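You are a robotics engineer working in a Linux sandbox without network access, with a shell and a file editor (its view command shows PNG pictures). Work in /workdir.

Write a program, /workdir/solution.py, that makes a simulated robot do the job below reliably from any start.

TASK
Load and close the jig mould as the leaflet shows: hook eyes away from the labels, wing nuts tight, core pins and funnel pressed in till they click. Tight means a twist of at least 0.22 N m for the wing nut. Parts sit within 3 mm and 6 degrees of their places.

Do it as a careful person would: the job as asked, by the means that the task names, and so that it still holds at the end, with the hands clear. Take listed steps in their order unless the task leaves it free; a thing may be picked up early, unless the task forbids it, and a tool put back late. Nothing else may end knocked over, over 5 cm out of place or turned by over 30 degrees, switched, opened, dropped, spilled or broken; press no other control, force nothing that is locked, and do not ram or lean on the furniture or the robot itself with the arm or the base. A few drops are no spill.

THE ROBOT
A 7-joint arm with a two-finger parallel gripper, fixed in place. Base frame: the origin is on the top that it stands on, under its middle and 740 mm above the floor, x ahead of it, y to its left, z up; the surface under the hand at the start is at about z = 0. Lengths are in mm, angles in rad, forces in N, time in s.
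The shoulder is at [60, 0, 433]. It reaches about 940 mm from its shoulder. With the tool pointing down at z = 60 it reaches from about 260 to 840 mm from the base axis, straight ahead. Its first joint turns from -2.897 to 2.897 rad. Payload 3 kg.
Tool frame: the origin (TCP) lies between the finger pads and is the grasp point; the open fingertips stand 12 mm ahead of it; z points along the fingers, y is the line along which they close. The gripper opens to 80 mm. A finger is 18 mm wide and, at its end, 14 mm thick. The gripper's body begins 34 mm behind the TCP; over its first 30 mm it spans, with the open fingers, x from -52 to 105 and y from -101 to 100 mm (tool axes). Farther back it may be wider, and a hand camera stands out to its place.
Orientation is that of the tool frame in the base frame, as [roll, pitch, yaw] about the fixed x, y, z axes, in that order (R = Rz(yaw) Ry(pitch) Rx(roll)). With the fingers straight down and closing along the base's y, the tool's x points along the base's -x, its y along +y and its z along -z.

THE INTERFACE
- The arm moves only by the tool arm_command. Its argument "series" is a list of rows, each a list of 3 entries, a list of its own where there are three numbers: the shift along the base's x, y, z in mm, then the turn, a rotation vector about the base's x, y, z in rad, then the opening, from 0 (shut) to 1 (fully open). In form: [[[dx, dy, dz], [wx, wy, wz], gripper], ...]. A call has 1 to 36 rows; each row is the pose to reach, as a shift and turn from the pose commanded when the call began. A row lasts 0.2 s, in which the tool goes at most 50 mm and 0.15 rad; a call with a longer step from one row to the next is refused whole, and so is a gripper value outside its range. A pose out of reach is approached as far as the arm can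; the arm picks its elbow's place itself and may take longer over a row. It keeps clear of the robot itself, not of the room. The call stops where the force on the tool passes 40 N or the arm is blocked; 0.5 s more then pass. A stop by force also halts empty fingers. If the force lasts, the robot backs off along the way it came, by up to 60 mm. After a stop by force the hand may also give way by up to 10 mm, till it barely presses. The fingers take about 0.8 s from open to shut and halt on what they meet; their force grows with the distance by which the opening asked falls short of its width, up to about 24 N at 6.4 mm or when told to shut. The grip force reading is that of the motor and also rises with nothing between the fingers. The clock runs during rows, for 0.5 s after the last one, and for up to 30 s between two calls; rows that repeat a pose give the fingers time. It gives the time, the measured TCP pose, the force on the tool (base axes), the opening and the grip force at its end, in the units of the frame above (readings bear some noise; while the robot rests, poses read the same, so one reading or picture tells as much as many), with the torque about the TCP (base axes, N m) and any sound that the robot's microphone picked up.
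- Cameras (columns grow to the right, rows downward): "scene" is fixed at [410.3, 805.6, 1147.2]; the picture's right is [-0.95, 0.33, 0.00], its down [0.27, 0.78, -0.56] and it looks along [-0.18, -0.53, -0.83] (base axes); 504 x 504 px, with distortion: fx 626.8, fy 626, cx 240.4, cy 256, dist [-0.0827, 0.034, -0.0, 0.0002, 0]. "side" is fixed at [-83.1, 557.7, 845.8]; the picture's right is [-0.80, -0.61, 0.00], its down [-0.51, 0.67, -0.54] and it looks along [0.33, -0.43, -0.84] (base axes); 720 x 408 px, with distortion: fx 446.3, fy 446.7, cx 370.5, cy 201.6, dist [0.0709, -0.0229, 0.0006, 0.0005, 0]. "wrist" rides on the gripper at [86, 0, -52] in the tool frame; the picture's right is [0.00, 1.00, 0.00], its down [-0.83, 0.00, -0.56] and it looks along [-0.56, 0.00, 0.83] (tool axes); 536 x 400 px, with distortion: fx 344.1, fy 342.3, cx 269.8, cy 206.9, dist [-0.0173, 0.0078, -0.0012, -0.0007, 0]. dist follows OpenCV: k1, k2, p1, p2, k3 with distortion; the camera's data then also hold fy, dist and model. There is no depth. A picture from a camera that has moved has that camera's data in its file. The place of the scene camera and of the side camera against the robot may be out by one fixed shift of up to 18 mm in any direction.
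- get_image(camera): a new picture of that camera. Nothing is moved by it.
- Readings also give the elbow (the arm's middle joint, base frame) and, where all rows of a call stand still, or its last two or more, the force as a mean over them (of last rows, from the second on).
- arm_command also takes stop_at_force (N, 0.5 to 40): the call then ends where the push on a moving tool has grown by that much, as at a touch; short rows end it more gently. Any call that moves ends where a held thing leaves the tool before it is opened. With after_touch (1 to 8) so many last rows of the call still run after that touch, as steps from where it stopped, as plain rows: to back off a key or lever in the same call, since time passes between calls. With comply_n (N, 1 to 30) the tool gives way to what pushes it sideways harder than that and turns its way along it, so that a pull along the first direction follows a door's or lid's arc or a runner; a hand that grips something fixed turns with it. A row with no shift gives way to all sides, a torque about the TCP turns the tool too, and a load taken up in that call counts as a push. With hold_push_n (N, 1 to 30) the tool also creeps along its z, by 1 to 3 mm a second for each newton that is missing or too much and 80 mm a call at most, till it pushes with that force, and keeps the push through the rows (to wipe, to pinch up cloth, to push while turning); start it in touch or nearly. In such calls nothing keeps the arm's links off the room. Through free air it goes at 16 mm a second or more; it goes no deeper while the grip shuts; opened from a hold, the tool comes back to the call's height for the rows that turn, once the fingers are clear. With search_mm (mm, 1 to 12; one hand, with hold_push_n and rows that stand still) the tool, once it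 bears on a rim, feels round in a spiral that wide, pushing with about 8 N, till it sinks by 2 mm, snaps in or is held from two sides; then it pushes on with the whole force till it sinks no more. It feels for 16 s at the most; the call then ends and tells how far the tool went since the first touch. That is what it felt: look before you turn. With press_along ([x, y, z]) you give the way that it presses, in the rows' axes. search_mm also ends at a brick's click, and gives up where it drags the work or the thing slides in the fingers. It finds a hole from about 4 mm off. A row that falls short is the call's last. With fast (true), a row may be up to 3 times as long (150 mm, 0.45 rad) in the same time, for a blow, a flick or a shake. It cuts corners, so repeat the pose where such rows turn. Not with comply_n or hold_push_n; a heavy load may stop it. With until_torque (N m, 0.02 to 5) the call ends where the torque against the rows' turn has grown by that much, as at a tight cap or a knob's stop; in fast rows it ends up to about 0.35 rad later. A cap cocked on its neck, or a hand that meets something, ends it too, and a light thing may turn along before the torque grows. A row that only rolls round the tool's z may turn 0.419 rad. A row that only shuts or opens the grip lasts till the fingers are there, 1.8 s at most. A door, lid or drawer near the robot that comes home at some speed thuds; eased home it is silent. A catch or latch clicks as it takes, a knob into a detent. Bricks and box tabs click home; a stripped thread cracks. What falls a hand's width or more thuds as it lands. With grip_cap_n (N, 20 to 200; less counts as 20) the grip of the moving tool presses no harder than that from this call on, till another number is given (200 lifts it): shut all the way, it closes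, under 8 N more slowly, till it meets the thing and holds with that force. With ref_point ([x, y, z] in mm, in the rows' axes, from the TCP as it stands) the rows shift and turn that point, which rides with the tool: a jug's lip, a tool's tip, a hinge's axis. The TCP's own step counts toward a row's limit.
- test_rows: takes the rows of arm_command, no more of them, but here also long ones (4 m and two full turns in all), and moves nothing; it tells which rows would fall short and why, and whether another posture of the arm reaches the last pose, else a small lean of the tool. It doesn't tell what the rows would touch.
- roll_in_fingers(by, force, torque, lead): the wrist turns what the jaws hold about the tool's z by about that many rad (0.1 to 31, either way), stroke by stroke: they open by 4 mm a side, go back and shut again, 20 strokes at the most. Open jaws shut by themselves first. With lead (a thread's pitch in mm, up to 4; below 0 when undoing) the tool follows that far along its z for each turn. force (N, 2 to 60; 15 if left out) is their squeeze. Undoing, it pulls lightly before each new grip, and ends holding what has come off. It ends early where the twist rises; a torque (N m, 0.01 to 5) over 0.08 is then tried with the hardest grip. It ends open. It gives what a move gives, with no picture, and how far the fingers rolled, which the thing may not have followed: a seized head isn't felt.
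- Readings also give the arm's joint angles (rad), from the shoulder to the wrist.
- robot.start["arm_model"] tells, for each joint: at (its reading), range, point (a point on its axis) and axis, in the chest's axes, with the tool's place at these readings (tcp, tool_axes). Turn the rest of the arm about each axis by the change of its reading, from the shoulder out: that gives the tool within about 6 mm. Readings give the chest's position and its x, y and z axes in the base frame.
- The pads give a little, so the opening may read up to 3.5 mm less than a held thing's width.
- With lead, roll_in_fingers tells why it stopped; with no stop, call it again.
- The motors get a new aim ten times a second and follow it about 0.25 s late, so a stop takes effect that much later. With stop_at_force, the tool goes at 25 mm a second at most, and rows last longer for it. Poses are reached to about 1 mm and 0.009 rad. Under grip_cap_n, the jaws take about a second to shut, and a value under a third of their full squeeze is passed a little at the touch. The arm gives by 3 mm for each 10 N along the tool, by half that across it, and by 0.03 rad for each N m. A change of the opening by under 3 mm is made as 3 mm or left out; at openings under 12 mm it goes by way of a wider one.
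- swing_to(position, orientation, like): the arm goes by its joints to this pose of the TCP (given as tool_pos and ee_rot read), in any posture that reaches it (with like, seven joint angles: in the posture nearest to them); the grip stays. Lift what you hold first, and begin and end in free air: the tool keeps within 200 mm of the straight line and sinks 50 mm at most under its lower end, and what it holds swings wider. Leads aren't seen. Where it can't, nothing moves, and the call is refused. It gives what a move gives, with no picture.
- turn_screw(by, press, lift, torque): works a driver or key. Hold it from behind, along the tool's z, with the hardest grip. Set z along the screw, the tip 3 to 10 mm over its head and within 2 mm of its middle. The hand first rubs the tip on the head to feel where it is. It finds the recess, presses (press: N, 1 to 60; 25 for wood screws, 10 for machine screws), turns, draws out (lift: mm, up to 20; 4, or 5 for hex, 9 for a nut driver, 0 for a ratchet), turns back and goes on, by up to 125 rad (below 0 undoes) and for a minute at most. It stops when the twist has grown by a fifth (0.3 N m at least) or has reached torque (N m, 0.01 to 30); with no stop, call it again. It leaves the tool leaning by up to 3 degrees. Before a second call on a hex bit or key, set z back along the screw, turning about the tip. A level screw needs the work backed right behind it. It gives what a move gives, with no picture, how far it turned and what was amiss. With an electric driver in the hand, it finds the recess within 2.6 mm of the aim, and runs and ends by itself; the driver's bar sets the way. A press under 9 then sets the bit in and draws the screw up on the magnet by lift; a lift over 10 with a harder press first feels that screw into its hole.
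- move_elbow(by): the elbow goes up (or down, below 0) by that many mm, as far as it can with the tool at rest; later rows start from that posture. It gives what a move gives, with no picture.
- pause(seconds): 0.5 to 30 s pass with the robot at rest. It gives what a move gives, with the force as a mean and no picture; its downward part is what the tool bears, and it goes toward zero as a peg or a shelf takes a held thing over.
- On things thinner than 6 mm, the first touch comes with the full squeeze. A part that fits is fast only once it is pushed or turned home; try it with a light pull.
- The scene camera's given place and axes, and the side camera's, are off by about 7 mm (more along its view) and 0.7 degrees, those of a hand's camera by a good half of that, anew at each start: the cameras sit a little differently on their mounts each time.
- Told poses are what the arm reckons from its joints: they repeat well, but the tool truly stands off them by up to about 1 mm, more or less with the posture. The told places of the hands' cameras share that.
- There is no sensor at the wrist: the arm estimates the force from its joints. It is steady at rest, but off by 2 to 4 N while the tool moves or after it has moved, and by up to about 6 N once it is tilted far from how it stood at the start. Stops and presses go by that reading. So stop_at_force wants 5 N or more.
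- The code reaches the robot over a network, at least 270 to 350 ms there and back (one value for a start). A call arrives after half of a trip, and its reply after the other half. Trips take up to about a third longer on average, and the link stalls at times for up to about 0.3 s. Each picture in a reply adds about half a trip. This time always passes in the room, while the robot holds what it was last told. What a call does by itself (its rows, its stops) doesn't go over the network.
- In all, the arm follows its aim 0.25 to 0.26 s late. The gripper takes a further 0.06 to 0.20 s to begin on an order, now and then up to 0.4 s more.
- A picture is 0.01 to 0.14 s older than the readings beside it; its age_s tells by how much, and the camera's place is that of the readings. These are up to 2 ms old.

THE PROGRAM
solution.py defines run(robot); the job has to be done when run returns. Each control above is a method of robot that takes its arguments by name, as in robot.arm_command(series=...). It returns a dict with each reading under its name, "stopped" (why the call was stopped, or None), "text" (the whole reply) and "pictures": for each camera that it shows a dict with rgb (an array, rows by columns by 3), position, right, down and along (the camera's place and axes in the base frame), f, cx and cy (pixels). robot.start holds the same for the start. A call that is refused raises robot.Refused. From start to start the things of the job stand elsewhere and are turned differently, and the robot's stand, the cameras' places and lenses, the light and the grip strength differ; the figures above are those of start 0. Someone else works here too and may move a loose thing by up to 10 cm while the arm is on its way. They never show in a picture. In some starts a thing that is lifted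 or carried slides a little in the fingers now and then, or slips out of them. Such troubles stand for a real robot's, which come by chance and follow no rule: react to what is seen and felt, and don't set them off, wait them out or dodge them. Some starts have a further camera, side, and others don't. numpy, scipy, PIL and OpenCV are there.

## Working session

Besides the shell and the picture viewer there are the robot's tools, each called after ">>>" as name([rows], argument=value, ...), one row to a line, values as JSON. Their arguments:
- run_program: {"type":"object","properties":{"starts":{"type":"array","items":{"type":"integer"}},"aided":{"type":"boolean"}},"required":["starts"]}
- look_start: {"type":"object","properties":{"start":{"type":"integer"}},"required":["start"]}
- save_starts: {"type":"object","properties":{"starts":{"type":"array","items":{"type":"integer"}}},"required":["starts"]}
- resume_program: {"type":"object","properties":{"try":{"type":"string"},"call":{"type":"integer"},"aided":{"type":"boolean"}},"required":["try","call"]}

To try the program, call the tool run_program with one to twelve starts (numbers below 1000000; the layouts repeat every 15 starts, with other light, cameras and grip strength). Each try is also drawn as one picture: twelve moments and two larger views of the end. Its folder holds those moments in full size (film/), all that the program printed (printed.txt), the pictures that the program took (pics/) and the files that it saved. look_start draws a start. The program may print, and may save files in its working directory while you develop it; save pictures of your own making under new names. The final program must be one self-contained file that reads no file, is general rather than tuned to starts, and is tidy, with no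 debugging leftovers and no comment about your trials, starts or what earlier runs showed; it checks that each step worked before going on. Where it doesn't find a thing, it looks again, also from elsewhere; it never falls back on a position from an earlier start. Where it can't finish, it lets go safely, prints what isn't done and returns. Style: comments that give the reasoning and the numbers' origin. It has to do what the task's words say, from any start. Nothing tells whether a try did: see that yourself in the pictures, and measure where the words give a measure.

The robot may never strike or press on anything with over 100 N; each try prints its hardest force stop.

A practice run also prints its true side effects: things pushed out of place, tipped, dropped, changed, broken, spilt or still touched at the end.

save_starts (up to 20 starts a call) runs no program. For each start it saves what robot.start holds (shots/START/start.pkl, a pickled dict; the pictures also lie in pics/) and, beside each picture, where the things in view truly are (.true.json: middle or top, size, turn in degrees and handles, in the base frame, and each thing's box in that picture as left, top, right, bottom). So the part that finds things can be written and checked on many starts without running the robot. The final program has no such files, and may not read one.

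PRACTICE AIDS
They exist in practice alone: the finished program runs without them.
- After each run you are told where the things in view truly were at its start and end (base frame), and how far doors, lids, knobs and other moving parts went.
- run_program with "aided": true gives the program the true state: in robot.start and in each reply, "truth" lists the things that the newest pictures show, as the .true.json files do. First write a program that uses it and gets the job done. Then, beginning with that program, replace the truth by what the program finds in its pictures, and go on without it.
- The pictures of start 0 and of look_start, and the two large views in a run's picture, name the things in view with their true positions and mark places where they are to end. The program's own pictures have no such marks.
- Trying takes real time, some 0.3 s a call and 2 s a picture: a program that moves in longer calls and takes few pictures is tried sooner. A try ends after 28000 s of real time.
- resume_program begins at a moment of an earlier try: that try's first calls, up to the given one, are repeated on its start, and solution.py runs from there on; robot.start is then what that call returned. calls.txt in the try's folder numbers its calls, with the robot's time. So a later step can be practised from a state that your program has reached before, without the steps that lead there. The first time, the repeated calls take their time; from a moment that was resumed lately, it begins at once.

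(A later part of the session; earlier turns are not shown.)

View /workdir/view/m1.png

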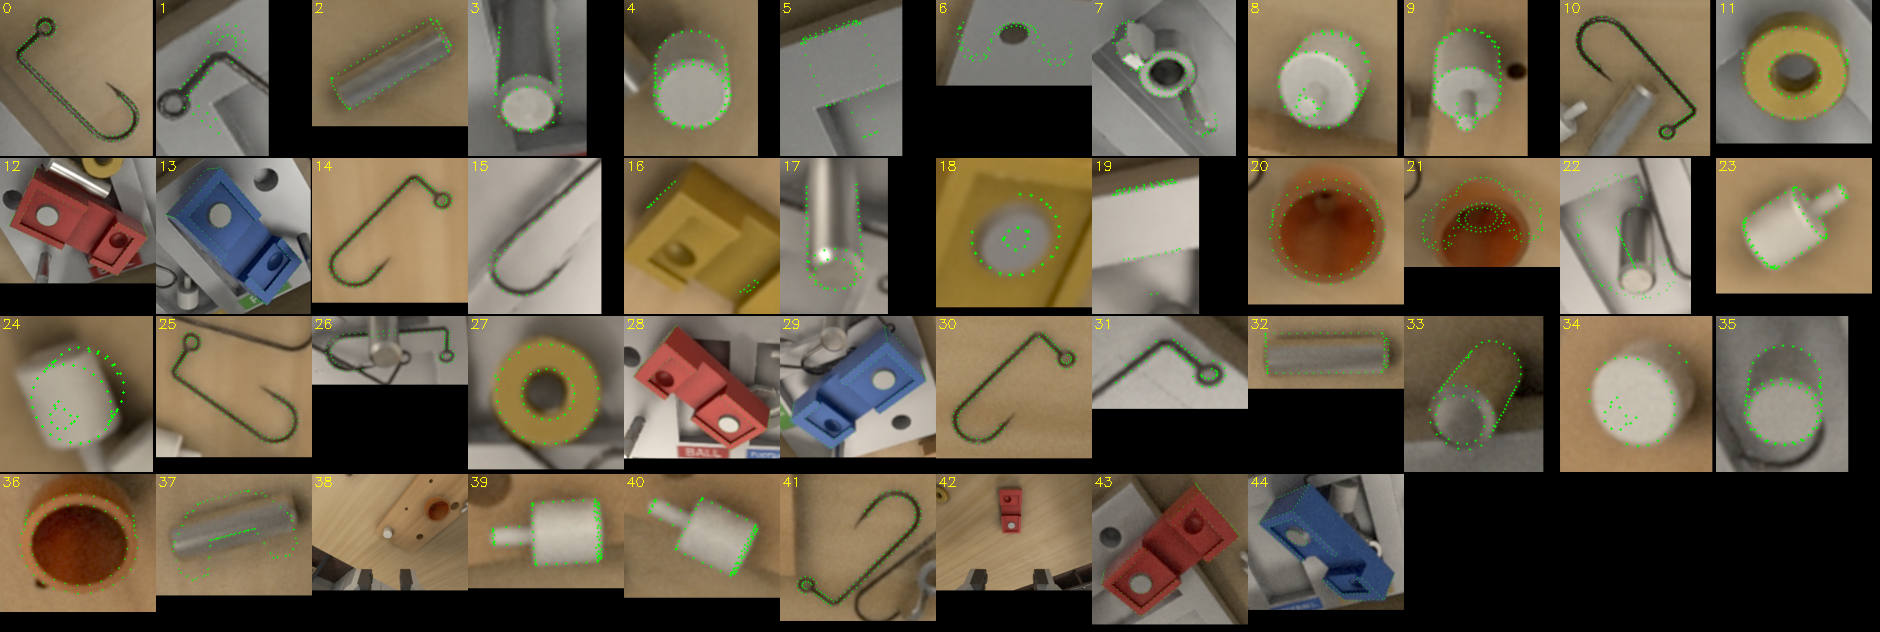

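```bash
cd /workdir; wc -l src/*; cat src/a_geometry.py src/b_shapes.py
```

```text
   167 src/a_geometry.py
   206 src/b_shapes.py
   348 src/c_vision.py
   239 src/d_arm.py
   322 src/e_bench.py
   324 src/f_hands.py
   440 src/g_job.py
  2046 total
"""Load and close the jig mould.

The leaflet's order is kept: inserts, hooks, dowels, cover, washers, wing nuts, core pins, funnel.

Everything is measured with the wrist camera, by fitting the edges of the parts' shapes to its
pictures. A part is measured from close by before it is gripped, then again in the fingers together
with the mould, and a third time in its place after it was let go. Lengths are in mm, angles in rad,
forces in N. A pose is a 4 x 4 matrix in the robot's base frame unless its name says otherwise.
"""
import itertools

import cv2
import numpy as np
from scipy.ndimage import map_coordinates
from scipy.spatial.transform import Rotation

PI = np.pi
inverse = np.linalg.inv


class Trouble(Exception):
    """A step did not work out; the caller may try it again or give up."""


class NoWay(Trouble):
    """The arm cannot get to a pose."""


class FellShort(Trouble):
    """The arm's reach has ended on its way."""


class Lost(Trouble):
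    """A thing is not where it was thought to be."""


# ----------------------------------------------------------------------------------------------
# Poses and boxes
# ----------------------------------------------------------------------------------------------

DOWN = np.diag([-1.0, 1.0, -1.0, 1.0])  # the tool with its fingers down and its camera towards -x
AXIS = np.array([60.0, 0.0])  # where the arm's first joint stands


def pose(x=0.0, y=0.0, z=0.0, yaw=0.0):
    c, s = np.cos(yaw), np.sin(yaw)
    return np.array([[c, -s, 0, x], [s, c, 0, y], [0, 0, 1, z], [0, 0, 0, 1.0]])


def turn(vector):
    """The pose that turns by a rotation vector."""
    result = np.eye(4)
    result[:3, :3] = cv2.Rodrigues(np.array(vector, float))[0]
    return result


def hand(x, y, z, yaw, lean=0.0):
    """A tool pose; at yaw 0 the camera is on the -x side, and a lean over 0 lifts the camera."""
    return pose(x, y, z, yaw) @ DOWN @ turn([0, lean, 0])


def shifted(place, x=0.0, y=0.0, z=0.0):
    """The pose moved along the base's axes."""
    return pose(x, y, z) @ place


def at_height(place, z):
    return shifted(place, z=z - place[2, 3])


def spun(place, angle):
    """The pose turned about the upright through its own origin."""
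    return pose(*place[:3, 3], angle) @ pose(*-place[:3, 3]) @ place


def apply(place, points):
    return np.asarray(points, float) @ place[:3, :3].T + place[:3, 3]


def yaw_of(place):
    """The heading, taken from the y axis, which a lean of the hand leaves level."""
    return np.arctan2(-place[0, 1], place[1, 1])


def tilt_of(place):
    return np.arccos(min(1.0, abs(place[2, 2])))


def turn_between(a, b):
    return Rotation.from_matrix(b[:3, :3] @ a[:3, :3].T).as_rotvec()


def distance(a, b):
    return np.linalg.norm(a[:3, 3] - b[:3, 3])


def wrapped(angle):
    return (angle + PI) % (2 * PI) - PI


def unit(vectors):
    vectors = np.asarray(vectors, float)
    return vectors / np.maximum(np.linalg.norm(vectors, axis=-1, keepdims=True), 1e-9)


def between(start, path, step, step_angle=0.13):
    """Poses along straight lines through the path, at most step mm and step_angle rad apart."""
    poses = []
    for end in path:
        spin, shift = turn_between(start, end), end[:3, 3] - start[:3, 3]
        count = int(np.ceil(max(np.linalg.norm(shift) / step, np.linalg.norm(spin) / step_angle, 1)))
        for share in np.arange(1, count + 1) / count:
            poses.append(turn(spin * share) @ start)
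            poses[-1][:3, 3] = start[:3, 3] + shift * share
        start = end
    return poses


def to_polar(place):
    """Radius and azimuth about the arm's axis, height, yaw, and the tilt about the tool's x and y."""
    x, y = place[:2, 3] - AXIS
    tipping = np.cross([0, 0, -1.0], place[:3, 2])
    tipping = unit(tipping) * np.arccos(np.clip(-place[2, 2], -1, 1))
    upright = turn(-tipping) @ place
    return np.r_[np.hypot(x, y), np.arctan2(y, x), place[2, 3], yaw_of(upright), (tipping @ upright[:3, :3])[:2]]


def from_polar(values):
    radius, azimuth, z, yaw, roll, lean = values
    x, y = AXIS + radius * np.array([np.cos(azimuth), np.sin(azimuth)])
    return pose(x, y, z, yaw) @ DOWN @ turn([roll, lean, 0])


def arc(start, end):
    """Poses between two polar ones: the way leads round the robot, not through it."""
    change = np.abs(end - start)
    length = np.linalg.norm([change[0], change[1] * max(start[0], end[0]), change[2]])
    count = int(np.ceil(max(length / 40, np.linalg.norm(change[3:]) / 0.12, 1)))
    return [from_polar(start + (end - start) * k / count) for k in range(1, count + 1)]


def boxes(*spans):
    """Boxes from (x0, x1, y0, y1, z0, z1), each as four rows: middle, then three half edges."""
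    spans = np.array(spans, float).reshape(-1, 3, 2)
    return np.concatenate([spans.mean(2)[:, None], np.diff(spans) / 2 * np.eye(3)], 1)


def moved(place, solids):
    result = solids @ place[:3, :3].T
    result[:, 0] += place[:3, 3]
    return result


def gap(first, second):
    """The least distance between two sets of boxes (a lower bound, by separating axes)."""
    if not len(first) or not len(second):
        return np.inf
    sizes = [np.linalg.norm(solids[:, 1:], axis=(1, 2)) for solids in (first, second)]
    rough = np.linalg.norm(first[:, None, 0] - second[None, :, 0], axis=2) - sizes[0][:, None] - sizes[1]
    i, j = np.nonzero(rough <= max(rough.min(), 30))
    a, b = first[i], second[j]
    axes = unit(np.concatenate([a[:, 1:], b[:, 1:], np.cross(a[:, 1:, None], b[:, None, 1:]).reshape(-1, 9, 3)], 1))
    reach = np.abs(axes @ np.concatenate([a[:, 1:], b[:, 1:]], 1).transpose(0, 2, 1)).sum(2)
    apart = np.abs(np.einsum("nak,nk->na", axes, a[:, 0] - b[:, 0])) - reach
    return np.where(reach > 1e-3, apart, -np.inf).max(1).min()


# ----------------------------------------------------------------------------------------------
# The shapes of the things, measured in pictures of them. The origin is under a thing's middle;
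# on the mould, x runs along the row of pockets and y away from the labels.
# ----------------------------------------------------------------------------------------------

def line(start, end, step=4.0):
    """Samples of an edge, each as a point and a direction. Corners are left out: they are blurred."""
    start, end = np.array(start, float), np.array(end, float)
    count = max(1, round(np.linalg.norm(end - start) / step))
    shares = (np.arange(count)[:, None] + 0.5) / count
    return np.c_[start + (end - start) * shares, np.tile(unit(end - start), (count, 1))]


def outline(corners, z, step=4.0):
    return np.vstack([line((*a, z), (*b, z), step) for a, b in zip(corners, corners[1:])])


def rectangle(x0, x1, y0, y1, z, step=4.0):
    return outline([(x0, y0), (x1, y0), (x1, y1), (x0, y1), (x0, y0)], z, step)


def circle(x, y, z, radius, count=16, first=0.0, last=2 * PI):
    angles = first + (np.arange(count) + 0.5) * (last - first) / count
    c, s = np.cos(angles), np.sin(angles)
    return np.c_[x + radius * c, y + radius * s, 0 * c + z, -s, c, 0 * c]


class Shape:
    """Sharp edges, and the solid blocks, upright rounds (x, y, radius, z0, z1) and wire of a thing."""

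    def __init__(self, edges=(), blocks=(), rounds=(), wire=None, bounds=None):
        self.edges = np.vstack([np.zeros((0, 6)), *edges])
        self.blocks, self.rounds, self.wire = np.reshape(blocks, (-1, 6)), np.reshape(rounds, (-1, 5)), wire
        solids = [*self.blocks, *[(x - r, x + r, y - r, y + r, z0, z1) for x, y, r, z0, z1 in self.rounds]]
        self.boxes = boxes(*solids) if bounds is None else bounds
        self.top = (self.boxes[:, 0, 2] + np.abs(self.boxes[:, 1:, 2]).sum(1)).max()

    def foot(self, place):
        """The height of the lowest point when the thing has that pose."""
        spots = [circle(x, y, z, radius)[:, :3] for x, y, radius, *ends in self.rounds for z in ends]
        solids = moved(place, self.boxes)
        if not spots or self is FUNNEL and place[2, 2] > 0.7 or self is COVER:
            return (solids[:, 0, 2] - np.abs(solids[:, 1:, 2]).sum(1)).min()
        return apply(place, np.vstack([*spots, self.edges[:, :3]]))[:, 2].min()

    def contours(self, eye):
        """The sharp edges, and the outlines of the round pieces as seen from the eye."""
        edges = [self.edges]
        for x, y, radius, z0, z1 in self.rounds:
            away = np.hypot(eye[0] - x, eye[1] - y)
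            if away > 2 * radius:
                for angle in np.arctan2(eye[1] - y, eye[0] - x) + np.arccos(radius / away) * np.array([-1, 1]):
                    side = x + radius * np.cos(angle), y + radius * np.sin(angle)
                    edges.append(line((*side, z0 + 1.5), (*side, z1 - 1.5), 2.5))
        if self.wire is not None:
            aside = WIRE_RADIUS * unit(np.cross(self.wire[:, 3:], eye - self.wire[:, :3]))
            edges += [self.wire + np.c_[side * aside, 0 * aside] for side in (-1, 1)]
        return np.vstack(edges)

    def hides(self, points, eye, margin):
        """Which points lie behind the thing, grown by the margin, as seen from the eye."""
        ray = eye - points
        ray[np.abs(ray) < 1e-6] = 1e-6
        hidden = np.zeros(len(points), bool)
        for block in self.blocks:
            a, b = (block[::2] - margin - points) / ray, (block[1::2] + margin - points) / ray
            hidden |= np.minimum(a, b).max(1).clip(0) < np.maximum(a, b).min(1).clip(None, 1)
        for x, y, radius, z0, z1 in self.rounds:
            a, b = (z0 - margin - points[:, 2]) / ray[:, 2], (z1 + margin - points[:, 2]) / ray[:, 2]
            first, last = np.minimum(a, b).clip(0), np.maximum(a, b).clip(None, 1)
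            nearest = (((x, y) - points[:, :2]) * ray[:, :2]).sum(1) / (ray[:, :2] ** 2).sum(1)
            closest = points[:, :2] + np.clip(nearest, first, last)[:, None] * ray[:, :2]
            hidden |= (first < last) & (np.linalg.norm(closest - (x, y), axis=1) < radius + margin)
        return hidden


POCKETS = (-72.0, -24.0, 24.0, 72.0)
ENDS = (-113.0, 113.0)  # x of the studs and of the dowels
STUD_Y, DOWEL_Y, LABEL_Y, BOSS_Y = -20.0, 24.0, -45.0, -10.0
PIN_X, PIN_Y = -5.0, 23.2  # a core pin's hole, from the middle of its pocket
WIRE_RADIUS = 1.0

BASE = Shape([rectangle(-130, 130, -52, 52, 26, 6)]
             + [rectangle(x - 16.65, x + 16.65, -36.6, 36.6, 26, 8) for x in POCKETS]
             + [rectangle(x - 17.9, x + 17.9, -50.5, -39.3, 26, 7) for x in POCKETS]
             + [circle(x, DOWEL_Y, 26, 6.25) for x in ENDS],
             [(-130, 130, -52, 52, 0, 26)], [(x, STUD_Y, 3.9, 26, 63) for x in ENDS])
INSERT = Shape([outline([(side * x, y) for x, y in corners], 18, 3) for side in (-1, 1) for corners in
                ([(0, -36), (16, -36), (16, -3), (11.7, -3), (11.7, -31.8), (0, -31.8)],
                 [(0, 36), (16, 36), (16, 15), (11.7, 15), (11.7, 29.2), (0, 29.2)])]
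               + [circle(0, -20, 18, 5.7), *[line((-16, y, 0), (16, y, 0), 3) for y in (-36, 36)]]
               + [line((x, y, 0), (x, y, 18), 2) for x in (-16, 16) for y in (-36, 36)],
               [(-16, 16, -36, 36, 0, 15), (-16, 16, -36, -31.8, 0, 18), (-16, 16, 29.2, 36, 0, 18)],
               bounds=boxes((-16, 16, -36, 36, 0, 18)))
HOOK = Shape(wire=np.vstack([line((-9, 26, 1.1), (-9, -16.5, 1.1), 2.5), circle(0, -16.5, 1.1, 9, 12, PI, 2 * PI),
                             line((9, -16.5, 1.1), (8.4, -10, 1.1), 2.5), line((-8, 27, 1.1), (2, 27, 1.1), 1.2),
                             circle(5.9, 27, 1.1, 2.9, 10, -2.4, 2.4)]), bounds=boxes((-10, 10, -26.5, 30.5, 0, 2.2)))
DOWEL = Shape([circle(0, 0, 40, 4.5), circle(0, 0, 38.5, 6), circle(0, 0, 1.3, 6, 24)], rounds=[(0, 0, 6, 1.3, 38.5)],
              bounds=boxes((-6, 6, -6, 6, 0, 40)))
COVER = Shape([rectangle(-130, 130, -38, 38, 10, 5), circle(0, BOSS_Y, 31, 16, 20), circle(0, BOSS_Y, 31, 6.2, 10),
               circle(0, BOSS_Y, 10, 16, 20)]
              + [circle(x, y, 10, r) for x in ENDS for y, r in ((DOWEL_Y, 6.26), (STUD_Y, 4.67))]
              + [circle(x + PIN_X, PIN_Y, 10, 1.95, 8) for x in POCKETS],
              [(-130, 130, -38, 38, 0, 10)], [(0, BOSS_Y, 16, 10, 31)])
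WASHER = Shape([circle(0, 0, 8, 10.35, 28), circle(0, 0, 8, 5.3, 20), circle(0, 0, 0.5, 11, 28)], rounds=[(0, 0, 11, 0, 7.5)])
WING = [(8, 1.7), (11.7, 2), (18.9, 10), (18.9, 18), (16, 21), (10.8, 20.5), (7, 11)]  # its outline, as (x, z)
NUT = Shape([circle(0, 0, 11, 7.3, 28), circle(0, 0, 11, 5.2, 20), circle(0, 0, 0.5, 8, 28)]
            + [line((side * x0, y, z0), (side * x1, y, z1), 3) for side in (-1, 1) for y in (-2, 2)
               for (x0, z0), (x1, z1) in zip(WING, WING[1:])]
            + [line((side * x, -1.5, z), (side * x, 1.5, z), 1.5) for side in (-1, 1) for x, z in WING[1:-1]],
            [(*sorted((side * x0, side * x1)), -2, 2, z0, z1) for side in (-1, 1) for x0, x1, z0, z1 in
             ((7, 12, 2, 12), (10, 19, 10, 18), (11, 16, 6.5, 20.6))],
            [(0, 0, 8, 0, 10.5)], bounds=boxes((-19, 19, -2, 2, 0, 21), (-8, 8, -8, 8, 0, 11)))
# The origins of the pin and of the funnel are under their heads, where their stems begin.
PIN = Shape([circle(0, 0, 15, 6.3, 24), circle(0, 0, 14.3, 7, 24), circle(0, 0, 0.3, 7, 24), circle(0, 0, -9, 1.8, 8)],
            rounds=[(0, 0, 7, 0, 14.3), (0, 0, 2, -9, 0)])
FUNNEL = Shape([circle(0, 0, 20, 15, 28), circle(0, 0, 20, 12.35, 24)], rounds=[(0, 0, 14.5, 4, 19.5)],
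               bounds=boxes((-15, 15, -15, 15, 0, 20), (-6, 6, -6, 6, -12, 0)))
RACK = Shape([rectangle(-88, 88, -30, -8, 18, 6), rectangle(-88, 88, 21, 34, 18, 6)],
             bounds=boxes((-88, 88, -30, -8, 0, 18), (-88, 88, 21, 34, 0, 18), (-88, 88, -30, 34, 0, 6)))


SLOPE = np.array([0, np.sin(PI / 6), np.cos(PI / 6)])  # the leaflet leans back by 30 degrees
LEAFLET = Shape([line((-208, 0, 1), (208, 0, 1), 8)]
                + [line((x, 0, 1), (x, 0, 1) + 150 * SLOPE, 5) for x in (-208, 208)],
                bounds=np.array([[153 * SLOPE, (212, 0, 0), 155 * SLOPE, np.cross((2, 0, 0), SLOPE)],
                                 *boxes(*[(-212, 212, y, 180, 0, 1.7 * y) for y in (30, 60, 90, 120)])]))


def fingers(opening):
    """The fingers in the tool's frame. The edges are those of their faces towards the camera."""
    edges, blocks = [], []
    for side in (-1, 1):
        y = side * opening / 2
        edges += [line((8.75, y + side * out, 7), (8.75, y + side * out, -6), 1.3) for out in (9.4, 14.25)]
        edges.append(line((8.75, y + side * 2, 9.3), (8.75, y + side * 9, 9.3), 0.7))
        blocks += [(-9, 9, *sorted((y, y + side * 14.5)), -8, 10),
                   (-10.5, 10.5, *sorted((y + side * 4, y + side * 27)), -34, -6)]
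    return Shape(edges, blocks)


def ring(radius, z, x=0.0, y=0.0, count=8):
    return circle(x, y, z, radius, count)[:, :3]


def dots(xs, ys, zs):
    return np.array(list(itertools.product(xs, ys, np.atleast_1d(zs))), float)


class Kind:
    """A sort of thing, and how to know it by its colours.

    It waits at `height`, looks the same after a turn of `period` (0 if it is round) and is sought on
    a lattice of `step`. `rings` and `patches` are (tint, points); the rings lie round one upright, so
    they can be checked before the thing's turn is known.
    """

    def __init__(self, name, shape, height, period, step, rings, patches=()):
        self.name, self.shape, self.height, self.period, self.step = name, shape, height, period, step
        self.rings, self.patches, self.pivot = list(rings), list(patches), rings[0][1].mean(0) * (1, 1, 0)
        self.radius = np.linalg.norm(shape.contours(np.array([0, 0, 1e3]))[:, :2] - self.pivot[:2], axis=1).max()


INSERT_TINTS = ("red", "blue", "yellow", "green")
KINDS = {kind.name: kind for kind in [
    Kind("mould base", BASE, 0, 2 * PI, 7, [("grey", ring(4, 26))],
         [("grey", dots((-122, 122), (-44, 0, 44), 26)), ("grey", dots((-72, -24, 24, 72), (44,), 26)),
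          ("not grey", dots([x + aside for x in POCKETS for aside in (-13, 13)], (LABEL_Y,), 26)),
          ("grey", dots((-48, 0, 48), (LABEL_Y,), 26))]),
    Kind("cover", COVER, 0, 2 * PI, 4, [("dark", ring(11, 31, y=BOSS_Y)), ("grey", ring(11, 31, y=BOSS_Y)),
                                        ("not dark", ring(50, 10, y=BOSS_Y))],
         [("grey", dots((-123, -70, 70, 123), (-32, 0, 32), 10)), ("not grey", dots((-142, 142), (-25, 0, 25), 0))]),
    *[Kind(tint + " insert", INSERT, 0, 2 * PI, 2, [("grey", ring(2, 18, y=-20, count=4)), (tint, ring(11, 18, y=-20))],
           [(tint, dots((-12, 12), (0, 16, 32), 18))]) for tint in INSERT_TINTS],
    Kind("hook", HOOK, 18.3, 2 * PI, 1.3, [("thin", dots((0,), (-25.5,), 1.1)), ("wood", ring(16, 1.1, y=-25.5))],
         [("thin", HOOK.wire[17:29:2, :3]), ("thin", dots((-5, 0, 3, 8), (27,), 1.1)),
          ("thin", dots((-9,), (-14, -10, 4, 14, 22, 25), 1.1)), ("not thin", dots((-13.5, -4.5), (-15, 5, 14, 22), 1.1))]),
    Kind("dowel", DOWEL, 7, 0, 1.5, [("grey", ring(2.5, 40)), ("wood", ring(16, 40, count=12))]),
    Kind("washer", WASHER, 0, 0, 1.5, [("yellow", ring(7.7, 8, count=12)), ("wood", ring(19, 4, count=12))]),
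    Kind("wing nut", NUT, 0, PI, 1.5, [("not wood", ring(6, 11, count=12)), ("wood", ring(27, 10, count=12))],
         [("steel", np.vstack([ring(6, 11), dots((-15, -13, 13, 15), (0,), 19)]))]),
    Kind("core pin", PIN, 18, 0, 1.5, [("grey", ring(4.5, 15)), ("white", ring(4.5, 15)), ("wood", ring(19, 10, count=12))]),
    Kind("funnel", FUNNEL, 18, 0, 2, [("orange", ring(12, 20, count=12)), ("not orange", ring(25, 18, count=12))]),
    Kind("leaflet", LEAFLET, 0, 2 * PI, 8, [("grey", dots((0,), (4,), 7))],
         [("wood", dots((-200, -160, 160, 200), (-8,), 0)), ("grey", dots((-199, -100, 100, 199), (4,), 7)),
          ("grey", np.vstack([dots((-199, -100, 0, 100, 199), (up / 2,), up * 0.87) for up in (50, 100)])),
          ("not grey", np.vstack([dots((-220, 220), (0,), 0), dots((-220, 220), (15,), 26)]))]),
]}


# How a part may come to rest after a fall, as (its pose, the turn after which that looks the same).
ON_SIDE, ON_HEAD = turn([0, PI / 2, 0]), turn([0, PI, 0])
UPRIGHT, ROUND = [(np.eye(4), 2 * PI)], [(np.eye(4), 0)]
# For each part: its tint, points within it that show this tint from any side, and its ways to rest.
FALLEN = {
    **{tint + " insert": (tint, dots((-10, 10), (0, -30, 30), 9), UPRIGHT) for tint in INSERT_TINTS},
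    "hook": ("thin", HOOK.wire[[8, 0, 16, 20, 23, 27, 31, 36, 39], :3], UPRIGHT),
    "dowel": ("not wood", dots((0,), (0,), (20, 8, 32)), ROUND + [(ON_SIDE, PI)]),
    "cover": ("dark", np.vstack([dots((0,), (BOSS_Y,), 22), ring(10, 22, y=BOSS_Y)]), UPRIGHT),
    "washer": ("yellow", ring(7.7, 6), ROUND),
    "wing nut": ("not wood", dots((0, -14, 14), (0,), (6, 13))[[0, 3, 5]], [(np.eye(4), PI), (ON_SIDE @ pose(yaw=PI / 2), 2 * PI)]),
    "core pin": ("grey", np.vstack([dots((0,), (0,), (7, 3, 11)), ring(4, 7, count=4)]), ROUND + [(ON_SIDE, 2 * PI), (ON_HEAD, 0)]),
    "funnel": ("orange", np.vstack([dots((0,), (0,), 12), ring(10, 12)]), ROUND + [(ON_SIDE, 2 * PI), (ON_HEAD, 0)]),
}
```

```bash
cd /workdir; cat src/c_vision.py
```

```text
# ----------------------------------------------------------------------------------------------
# Seeing
# ----------------------------------------------------------------------------------------------

def orientation_maps(image, weak):
    """Cosine and sine of twice the gradient's direction, faded out for gradients under `weak`."""
    gx, gy = (cv2.Sobel(image, cv2.CV_32F, *order, scale=0.125) for order in ((1, 0), (0, 1)))
    xx, yy, xy = (gx * gx).mean(2), (gy * gy).mean(2), (gx * gy).mean(2)
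    return np.dstack([xx - yy, 2 * xy]) / (xx + yy + weak ** 2)[..., None]


def adjusted(place, change):
    """The pose shifted (mm) and turned (rad) along and about its own axes."""
    return place @ pose(*change[:3]) @ turn(change[3:])


def nudged(place, change):
    """The pose shifted and turned along and about the base's axes through its origin."""
    return pose(*place[:3, 3] + change[:3]) @ turn(change[3:]) @ pose(*-place[:3, 3]) @ place


# Tints as log(red / green) and log(blue / green) less those of the table's wood, and their spread.
TINTS = {"wood": (0.03, 0.0, 0.14), "grey": (-0.15, 0.27, 0.11), "steel": (-0.12, 0.21, 0.11), "red": (0.8, 0.22, 0.28),
         "blue": (-0.55, 0.85, 0.3), "yellow": (0.05, -0.48, 0.19), "green": (-0.63, -0.5, 0.28),
         "orange": (0.7, -0.25, 0.3)}


def chroma(image):
    return image[..., ::2] - image[..., 1:2]


class View:
    """A picture of the wrist camera. `things` are those that may hide something in it."""

    def __init__(self, picture, tool, opening, mount, wood, things=()):
        self.picture, self.tool, self.camera = picture, tool, tool @ mount
        self.opening, self.wood, self.things, self.maps = opening, wood, list(things), {}
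        # On a log scale an edge is as strong in the shade as in the light.
        self.image = cv2.GaussianBlur(np.log(picture["rgb"].astype(np.float32) + 14), (0, 0), 0.7)
        self.size = np.array(self.image.shape[1::-1])

    def middle(self):
        """The spot on the table that the camera looks at."""
        return self.camera[:2, 3] - self.camera[:2, 2] * self.camera[2, 3] / self.camera[2, 2]

    def pixels(self, points):
        local = (points - self.camera[:3, 3]) @ self.camera[:3, :3]
        x, y = (local[..., :2] / np.maximum(local[..., 2:], 10)).T
        k1, k2, p1, p2, _ = self.picture["dist"]
        r = np.minimum(x * x + y * y, 2)
        scale = 1 + k1 * r + k2 * r * r
        u, v = x * scale + 2 * p1 * x * y + p2 * (r + 2 * x * x), y * scale + p1 * (r + 2 * y * y) + 2 * p2 * x * y
        return np.array([self.picture["f"] * u + self.picture["cx"], self.picture["fy"] * v + self.picture["cy"]]).T

    def shows(self, points, but=None):
        """Which points are in the picture and not behind the fingers or a thing other than `but`."""
        pixels = self.pixels(points)
        shown = ((pixels > 3) & (pixels < self.size - 4)).all(1)
        blockers = [(thing.shape, thing.place, 0.3) for thing in self.things if thing is not but]
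        if but != "fingers":
            blockers.append((fingers(self.opening), self.tool, 0.8))
        for shape, place, margin in blockers:
            back = inverse(place)
            shown &= ~shape.hides(apply(back, points), apply(back, self.camera[:3, 3]), margin)
        return shown

    def own_edges(self, shape, place):
        """The shape's edges that it does not hide itself."""
        eye = apply(inverse(place), self.camera[:3, 3])
        edges = shape.contours(eye)
        return edges[~shape.hides(edges[:, :3], eye, -0.45)]

    def visible_edges(self, shape, place, but=None):
        edges = self.own_edges(shape, place)
        return edges[self.shows(apply(place, edges[:, :3]), but)]

    def project(self, edges, places):
        """Pixels and unit normals of edge samples, for one pose or many."""
        rotations = np.swapaxes(places[..., :3, :3], -1, -2)
        points = edges[:, :3] @ rotations + places[..., None, :3, 3]
        pixels = self.pixels(points)
        along = unit(self.pixels(points + 0.1 * edges[:, 3:] @ rotations) - pixels)
        return pixels, along[..., ::-1] * (-1, 1)

    def sample(self, image, pixels):
        return np.stack([map_coordinates(image[..., k], [pixels[..., 1], pixels[..., 0]], order=1, mode="nearest")
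                         for k in range(image.shape[2])], -1)

    def colour(self, points):
        """The median colour at those of the points that can be seen, or None."""
        points = points[self.shows(points)]
        return np.median(self.sample(self.image, self.pixels(points)), 0) if len(points) else None

    def tinted(self, tint):
        """A map of how well each pixel has the tint, from 0 to 1; the fingers' pixels count as 0.4."""
        if tint not in self.maps:
            light = self.image.mean(2)
            if tint.startswith("not "):
                result = 1 - self.tinted(tint[4:])
            elif tint == "thin":  # darker than what lies on both sides of it
                result = cv2.morphologyEx(light, cv2.MORPH_BLACKHAT, np.ones((11, 11))) / 0.3 - 0.2
            elif tint == "dark":
                result = (np.median(light) - light) / 0.4 - 0.6
            elif tint == "white":
                result = (light - cv2.medianBlur((40 * light).astype(np.uint8), 81) / 40) / 0.25
            else:
                *middle, spread = TINTS[tint]
                result = np.exp(-0.5 * np.square((chroma(self.image) - self.wood - middle) / spread).sum(2))
            result = np.clip(result, 0, 1).astype(np.float32)
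            for block in fingers(self.opening).blocks:
                corners = apply(self.tool, list(itertools.product(*block.reshape(3, 2))))
                cv2.fillConvexPoly(result, cv2.convexHull(self.pixels(corners).astype(np.int32)), 0.4)
            result[[0, -1]], result[:, [0, -1]] = 0.4, 0.4  # so does all that is outside the picture
            self.maps[tint] = result
        return self.maps[tint]

    def likeness(self, patch, spots):
        """For each (x, y, z, yaw), the share of the patch's points that have its tint."""
        tint, (x, y, z), shares = patch[0], patch[1].T, []
        for part in np.array_split(spots, len(spots) // 5000 + 1):  # in parts, to spare the memory
            c, s = np.cos(part[:, 3:]), np.sin(part[:, 3:])
            points = part[:, None, :3] + np.stack([c * x - s * y, s * x + c * y, 0 * c + z], 2)
            pixels = np.clip(self.pixels(points).round().astype(int), 0, self.size - 1)
            shares.append(self.tinted(tint)[pixels[..., 1], pixels[..., 0]].mean(1))
        return np.concatenate(shares)

    def search(self, kind, height, middle, reach, heading=None, most=6):
        """Things of a kind that stand at that height within reach of the middle, as (score, pose)."""
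        steps = np.arange(-(reach // kind.step), reach // kind.step + 1) * kind.step
        x, y = (grid.ravel() for grid in np.meshgrid(steps, steps))
        pivot = apply(pose(*middle[:2], height, heading or 0.0), kind.pivot)
        spots = np.c_[pivot[0] + x, pivot[1] + y, 0 * x + height, 0 * x][np.hypot(x, y) <= reach]
        pixels = self.pixels(spots[:, :3] + (0, 0, kind.rings[0][1][0, 2]))
        spots = spots[((pixels > 0) & (pixels < self.size)).all(1)]
        yaw_step = min(0.2, 1.2 * kind.step / kind.radius)
        if not kind.period:
            yaws = np.zeros(1)
        elif heading is None:
            yaws = np.arange(0, kind.period, yaw_step)
        else:
            yaws = heading + np.arange(-0.4, 0.41, yaw_step)
        scores, patches = np.ones(len(spots)), kind.rings + kind.patches
        for number, (tint, points) in enumerate(patches):
            if number == len(kind.rings):
                spots, scores = np.repeat(spots, len(yaws), 0), np.repeat(scores, len(yaws))
                spots[:, 3] = np.resize(yaws, len(spots))
            share = self.likeness((tint, points - kind.pivot), spots)
            spots, scores = spots[share > 0.42], (scores * share ** (1 / len(patches)))[share > 0.42]
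        found = []
        while len(spots) and len(found) < most:
            best = spots[np.argmax(scores)]
            close = np.linalg.norm(spots[:, :2] - best[:2], axis=1) < max(6, 3 * kind.step)
            if kind.period:
                close &= np.abs(wrapped((spots[:, 3] - best[3]) * 2 * PI / kind.period)) < 1
            order = np.argsort(-scores[close])[:300]
            places = np.array([pose(*spot) @ pose(*-kind.pivot) for spot in spots[close][order]])
            edges = self.visible_edges(kind.shape, places[0])
            if len(edges) >= 6:
                place = places[np.argmax(scores[close][order] + self.agreement(edges, places, 1.5))]
                place, support = self.fit(kind.shape, place, [5, 5, 0, 0, 0, 0.1 * bool(kind.period)])
                shown = len(self.visible_edges(kind.shape, place)) / len(self.own_edges(kind.shape, place))
                found.append((scores.max() * support * shown ** 0.5, place))
            spots, scores = spots[~close], scores[~close]
        return sorted(found, key=lambda sighting: -sighting[0])

    def glimpses(self, name, rest, period, height, middle, reach):
        """The few poses in which a fallen part, resting so at about that height, suits the picture best."""
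        shape, (tint, marks, _) = KINDS[name].shape, FALLEN[name]
        step, size = 1.5 if tint == "thin" else 2.5, np.abs(shape.boxes).sum(1).max()
        rest = shifted(rest, *-apply(rest, marks[0])[:2], height - shape.foot(rest))
        spots = dots(*(np.arange(at - reach, at + reach, step) for at in middle[:2]), 0)
        spots = np.c_[spots, spots[:, 2]][self.likeness((tint, apply(rest, marks[:1])), np.c_[spots, spots[:, 2]]) > 0.41]
        scores, places = [np.zeros(0)], [np.zeros((0, 4, 4))]
        for yaw in np.arange(0, period or 1e-3, min(0.3, 1.4 * step / size)):
            shares = self.likeness((tint, apply(rest, marks)), spots + (0, 0, 0, yaw))
            if (shares > 0.45).any():
                poses = np.tile(pose(yaw=yaw) @ rest, ((shares > 0.45).sum(), 1, 1))
                poses[:, :2, 3] += spots[shares > 0.45, :2]
                edges = self.own_edges(shape, pose(*middle[:2], 0, yaw) @ rest)
                scores.append(self.agreement(edges[::len(edges) // 36 + 1], poses, 2.5) + 0.3 * shares[shares > 0.45])
                places.append(poses)
        scores, places, found = np.concatenate(scores), np.concatenate(places), []
        while len(places) and len(found) < 5:
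            found.append(places[np.argmax(scores)])
            other = (np.linalg.norm((places - found[-1])[:, :2, 3], axis=1) > 9) | ((places[:, :3, :3] * found[-1][:3, :3]).sum((1, 2)) < 2)
            scores, places = scores[other], places[other]
        return found

    def locate(self, shape, place, reach, twist, doubt, but=None):
        """By edges alone, the pose within reach and twist of the given one; also gives the support."""
        step, size = max(1, reach / 12), np.abs(shape.boxes[:, :, :2]).max()
        steps = np.arange(-reach, reach + 0.1, step)
        yaws = np.linspace(-twist, twist, 2 * int(twist * size / step / 1.5) + 1) if twist else [0]
        places = np.array([pose(x, y) @ turned for turned in (spun(place, yaw) for yaw in yaws) for x in steps for y in steps])
        edges = self.visible_edges(shape, place, but)
        if len(edges) < 6:
            return place, 0.0
        scores = self.agreement(edges[::len(edges) // 90 + 1], places, 1.5 * step)
        scores -= 0.002 * np.linalg.norm((places - place)[:, :2, 3], axis=1)  # where the edges leave it open, it has stayed
        guesses = places[np.argsort(-scores)[:12:4]]
        fits = [self.fit(shape, guess, doubt, but) if step < 1.5 else
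                self.locate(shape, guess, 2 * step, min(twist, 2 * step / size), doubt, but) for guess in guesses]
        return max(fits, key=lambda fit: fit[1])

    def agreement(self, edges, places, blur):
        """For each pose, how well the picture's edges agree with the given ones: from -1 to 1."""
        if blur not in self.maps:
            self.maps[blur] = cv2.GaussianBlur(orientation_maps(self.image, 0.025), (0, 0), blur)
        scores = []
        for part in np.array_split(places, len(places) // 1000 + 1):
            pixels, normals = self.project(edges, part)
            c, s = self.sample(self.maps[blur], pixels).T
            nx, ny = normals.T
            inside = ((pixels > 0) & (pixels < self.size - 1)).all(-1).T
            scores.append(((c * (nx * nx - ny * ny) + s * 2 * nx * ny) * inside).mean(0))
        return np.concatenate(scores)

    def match(self, edges, place, reach):
        """For each sample the picture's edge within reach px across it: pixels, normals and weights."""
        pixels, normals = self.project(edges, place)
        offsets = np.arange(-reach - 1, reach + 1.01, 0.5)
        strip = pixels[:, None, None] + offsets[:, None] * normals[:, None, None]
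        strip = strip + np.array([-1.2, 0, 1.2])[:, None, None] * (normals[:, ::-1] * (1, -1))[:, None, None]
        # Edges are put half way up in the picture's own scale; the log would pull them to the dark side.
        profile = np.exp(self.sample(self.image, strip)).mean(1)
        slope = np.linalg.norm(profile[:, 2:] - profile[:, :-2], axis=2) / profile.mean((1, 2))[:, None] / 3 ** 0.5
        before, here, after, offsets = slope[:, :-2], slope[:, 1:-1], slope[:, 2:], offsets[2:-2]
        peaks = here * ((here >= before) & (here >= after))
        best = np.arange(len(edges)), np.argmax(peaks * np.exp(-0.5 * (offsets / reach) ** 2), 1)
        bend = np.minimum(before[best] - 2 * here[best] + after[best], -1e-6)
        offset = offsets[best[1]] + np.clip(0.25 * (before[best] - after[best]) / bend, -0.25, 0.25)
        return pixels + offset[:, None] * normals, normals, peaks[best] ** 2 / (peaks[best] ** 2 + 0.03 ** 2)

    def fit(self, shape, place, doubt, but=None):
        """The pose that fits the picture's edges best, and the share of them that it explains.

        `doubt` tells by how much the given pose may be off along and about the base's axes.
        """
        change, support = fit_edges([(self, shape, lambda change: nudged(place, change), but)], doubt, (4, 2.5, 1.5, 1.5))
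        return nudged(place, change), support[0]


def fit_edges(sights, doubt, reaches):
    """The changes, each about as large as its doubt, that lay shapes' edges on those of pictures.

    A sight is (view, shape, the shape's pose as a function of the changes, the thing that it is).
    Also gives the share of each sight's edges that is explained.
    """
    doubt = np.maximum(doubt, 1e-6)
    change, support = np.zeros(len(doubt)), np.zeros(len(sights))
    trials = np.vstack([change, np.diag(0.01 * doubt)])
    for reach in reaches:
        matches = {}
        for k, (view, shape, placing, but) in enumerate(sights):
            edges = view.visible_edges(shape, placing(change), but)
            if len(edges) >= 6:
                matches[k] = edges, *view.match(edges, placing(change), reach)
        support[:] = 0
        for _ in range(3):
            # In units of the doubt the prior has the weight 1, like an edge that is good to 1 px.
            normal, pull = np.eye(len(doubt)), change / doubt
            for k, (edges, targets, normals, weights) in matches.items():
                view, _, placing, _ = sights[k]
                pixels = view.project(edges, np.array([placing(change + trial) for trial in trials]))[0]
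                misses = ((pixels - targets) * normals).sum(2)
                slopes, trust = (misses[1:] - misses[0]) / 0.01, weights / (1 + (misses[0] / (reach / 3)) ** 2)
                normal, pull = normal + slopes * trust @ slopes.T, pull + slopes * trust @ misses[0]
                support[k] = np.mean(weights * (np.abs(misses[0]) < 1.0))
            change = change - doubt * np.linalg.solve(normal, pull)
    return change, support


def settle(shape, place, views, changes, blur):
    """Of the changes to the pose, the one with which the views together agree best: (score, pose)."""
    places = np.tile(place, (len(changes), 1, 1))
    places[:, :3, :3] = Rotation.from_rotvec(changes[:, 3:]).as_matrix() @ place[:3, :3]
    places[:, :3, 3] += changes[:, :3] + (place[:3, :3] - places[:, :3, :3]) @ shape.boxes[0, 0]
    scores = np.zeros(len(places))
    for view in views:
        edges = view.own_edges(shape, place)
        scores += view.agreement(edges[::len(edges) // 60 + 1], places, blur) / len(views)
    return scores.max(), places[scores.argmax()]


def seek_fallen(name, views, middle, reach):
    """The poses, in all six freedoms, at which a fallen part may lie: (score, pose), the surest first.

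    One picture gives the lines of sight, the others the distance along them and the tilt.
    """
    shape, (tint, marks, rests) = KINDS[name].shape, FALLEN[name]
    size, random = np.abs(shape.boxes).sum(1).max(), np.random.default_rng(0)
    guesses = []
    for (rest, period), height in itertools.product(rests, (0, 22, 44)):
        for place in views[0].glimpses(name, rest, period, height, middle, reach):
            sight = views[0].camera[:3, 3] - apply(place, shape.boxes[0, 0])
            ups = np.arange(-14 if height else -2, 15, 1.5)[:, None]
            guesses.append(settle(shape, place, views, np.c_[ups * sight / sight[2], 0 * ups * sight], 2.5))
    found = []
    for _, place in sorted(guesses, key=lambda guess: -guess[0])[:10]:
        for spread, blur in ((1, 2.5), (0.7, 2.5), (0.4, 1.5), (0.2, 1.5)):
            changes = spread * random.normal(size=(500, 6)) * (1.5, 1.5, 3, *[min(0.2, 6 / size)] * 2, min(0.2, 2.5 / size))
            changes[0] = 0
            place = settle(shape, place, views, changes, blur)[1]
        sights = [(view, shape, lambda change, start=place: nudged(start, change), None) for view in views]
        change, supports = fit_edges(sights, [2, 2, 2, 0.1, 0.1, 0.1], (3, 2, 1.5, 1.5))
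        place = nudged(place, change)
        shown = [len(view.visible_edges(shape, place)) / len(view.own_edges(shape, place)) for view in views]
        tints = [view.likeness((tint, apply(place, marks)), np.zeros((1, 4)))[0] for view in views]
        if shape.foot(place) > -3 and sum(shown):
            agreement = settle(shape, place, views, np.zeros((1, 6)), 1.5)[0]
            found.append(((np.average(supports, weights=shown) + agreement) / 2 * (np.mean(shown) * np.mean(tints)) ** 0.3, place))
    return sorted(found, key=lambda sighting: -sighting[0])


def calibrate(views, mount, landmarks=()):
    """The camera's true pose on the hand, from the fingers and from (shape, pose) seen in many views.

    The told pose may be out by some 4 mm, more along the view, and by 0.007 rad. The fingers fix the
    shift; things further off, seen from several sides, fix the turn.
    """
    def seen(view, change):
        return view.camera @ inverse(view.tool @ adjusted(mount, change))

    def darkness(view, mounts, outs, zs):
        ys = [side * (view.opening / 2 + out) for side in (-1, 1) for out in outs]
        points = np.array([(8.75, y, z, 1) for y in ys for z in zs]) @ (view.camera @ inverse(mounts)).transpose(0, 2, 1)
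        return -view.sample(view.image, view.pixels(points[..., :3])).mean((1, 2))

    if not landmarks:  # a first guess: the pads are dark up to their white bands and down to their tips
        shifts = itertools.product(np.arange(-9, 9.1), np.arange(-9, 9.1), range(-14, 15, 2))
        mounts = np.array([mount @ pose(*shift) for shift in shifts])
        mount = mounts[np.argmax(sum(darkness(view, mounts, [8.4], (-3, 1, 5)) - darkness(view, mounts, [10.4], (-3, 1, 5))
                                     + darkness(view, mounts, (3, 7), [8]) - darkness(view, mounts, (3, 7), [10.6])
                                     for view in views))]
    sights = []
    for view in views:
        view.camera = view.tool @ mount
        sights.append((view, fingers(view.opening), lambda c, v=view: seen(v, c[:6]) @ v.tool, "fingers"))
        sights += [(view, shape, lambda c, v=view, k=6 + 3 * k, p=place: seen(v, c[:6]) @ p @ pose(c[k], c[k + 1], 0, c[k + 2]),
                    None) for k, (shape, place) in enumerate(landmarks)]
    change, support = fit_edges(sights, [3, 3, 3, 0.005, 0.005, 0.005] + [3, 3, 0.01] * len(landmarks), (6, 4, 3, 2, 1.5, 1.5))
    if support.max() < 0.5:
        raise Trouble("the fingers are not seen well enough to calibrate the camera")
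    for view in views:
        view.camera, view.maps = view.tool @ adjusted(mount, change[:6]), {}
    return adjusted(mount, change[:6])
```

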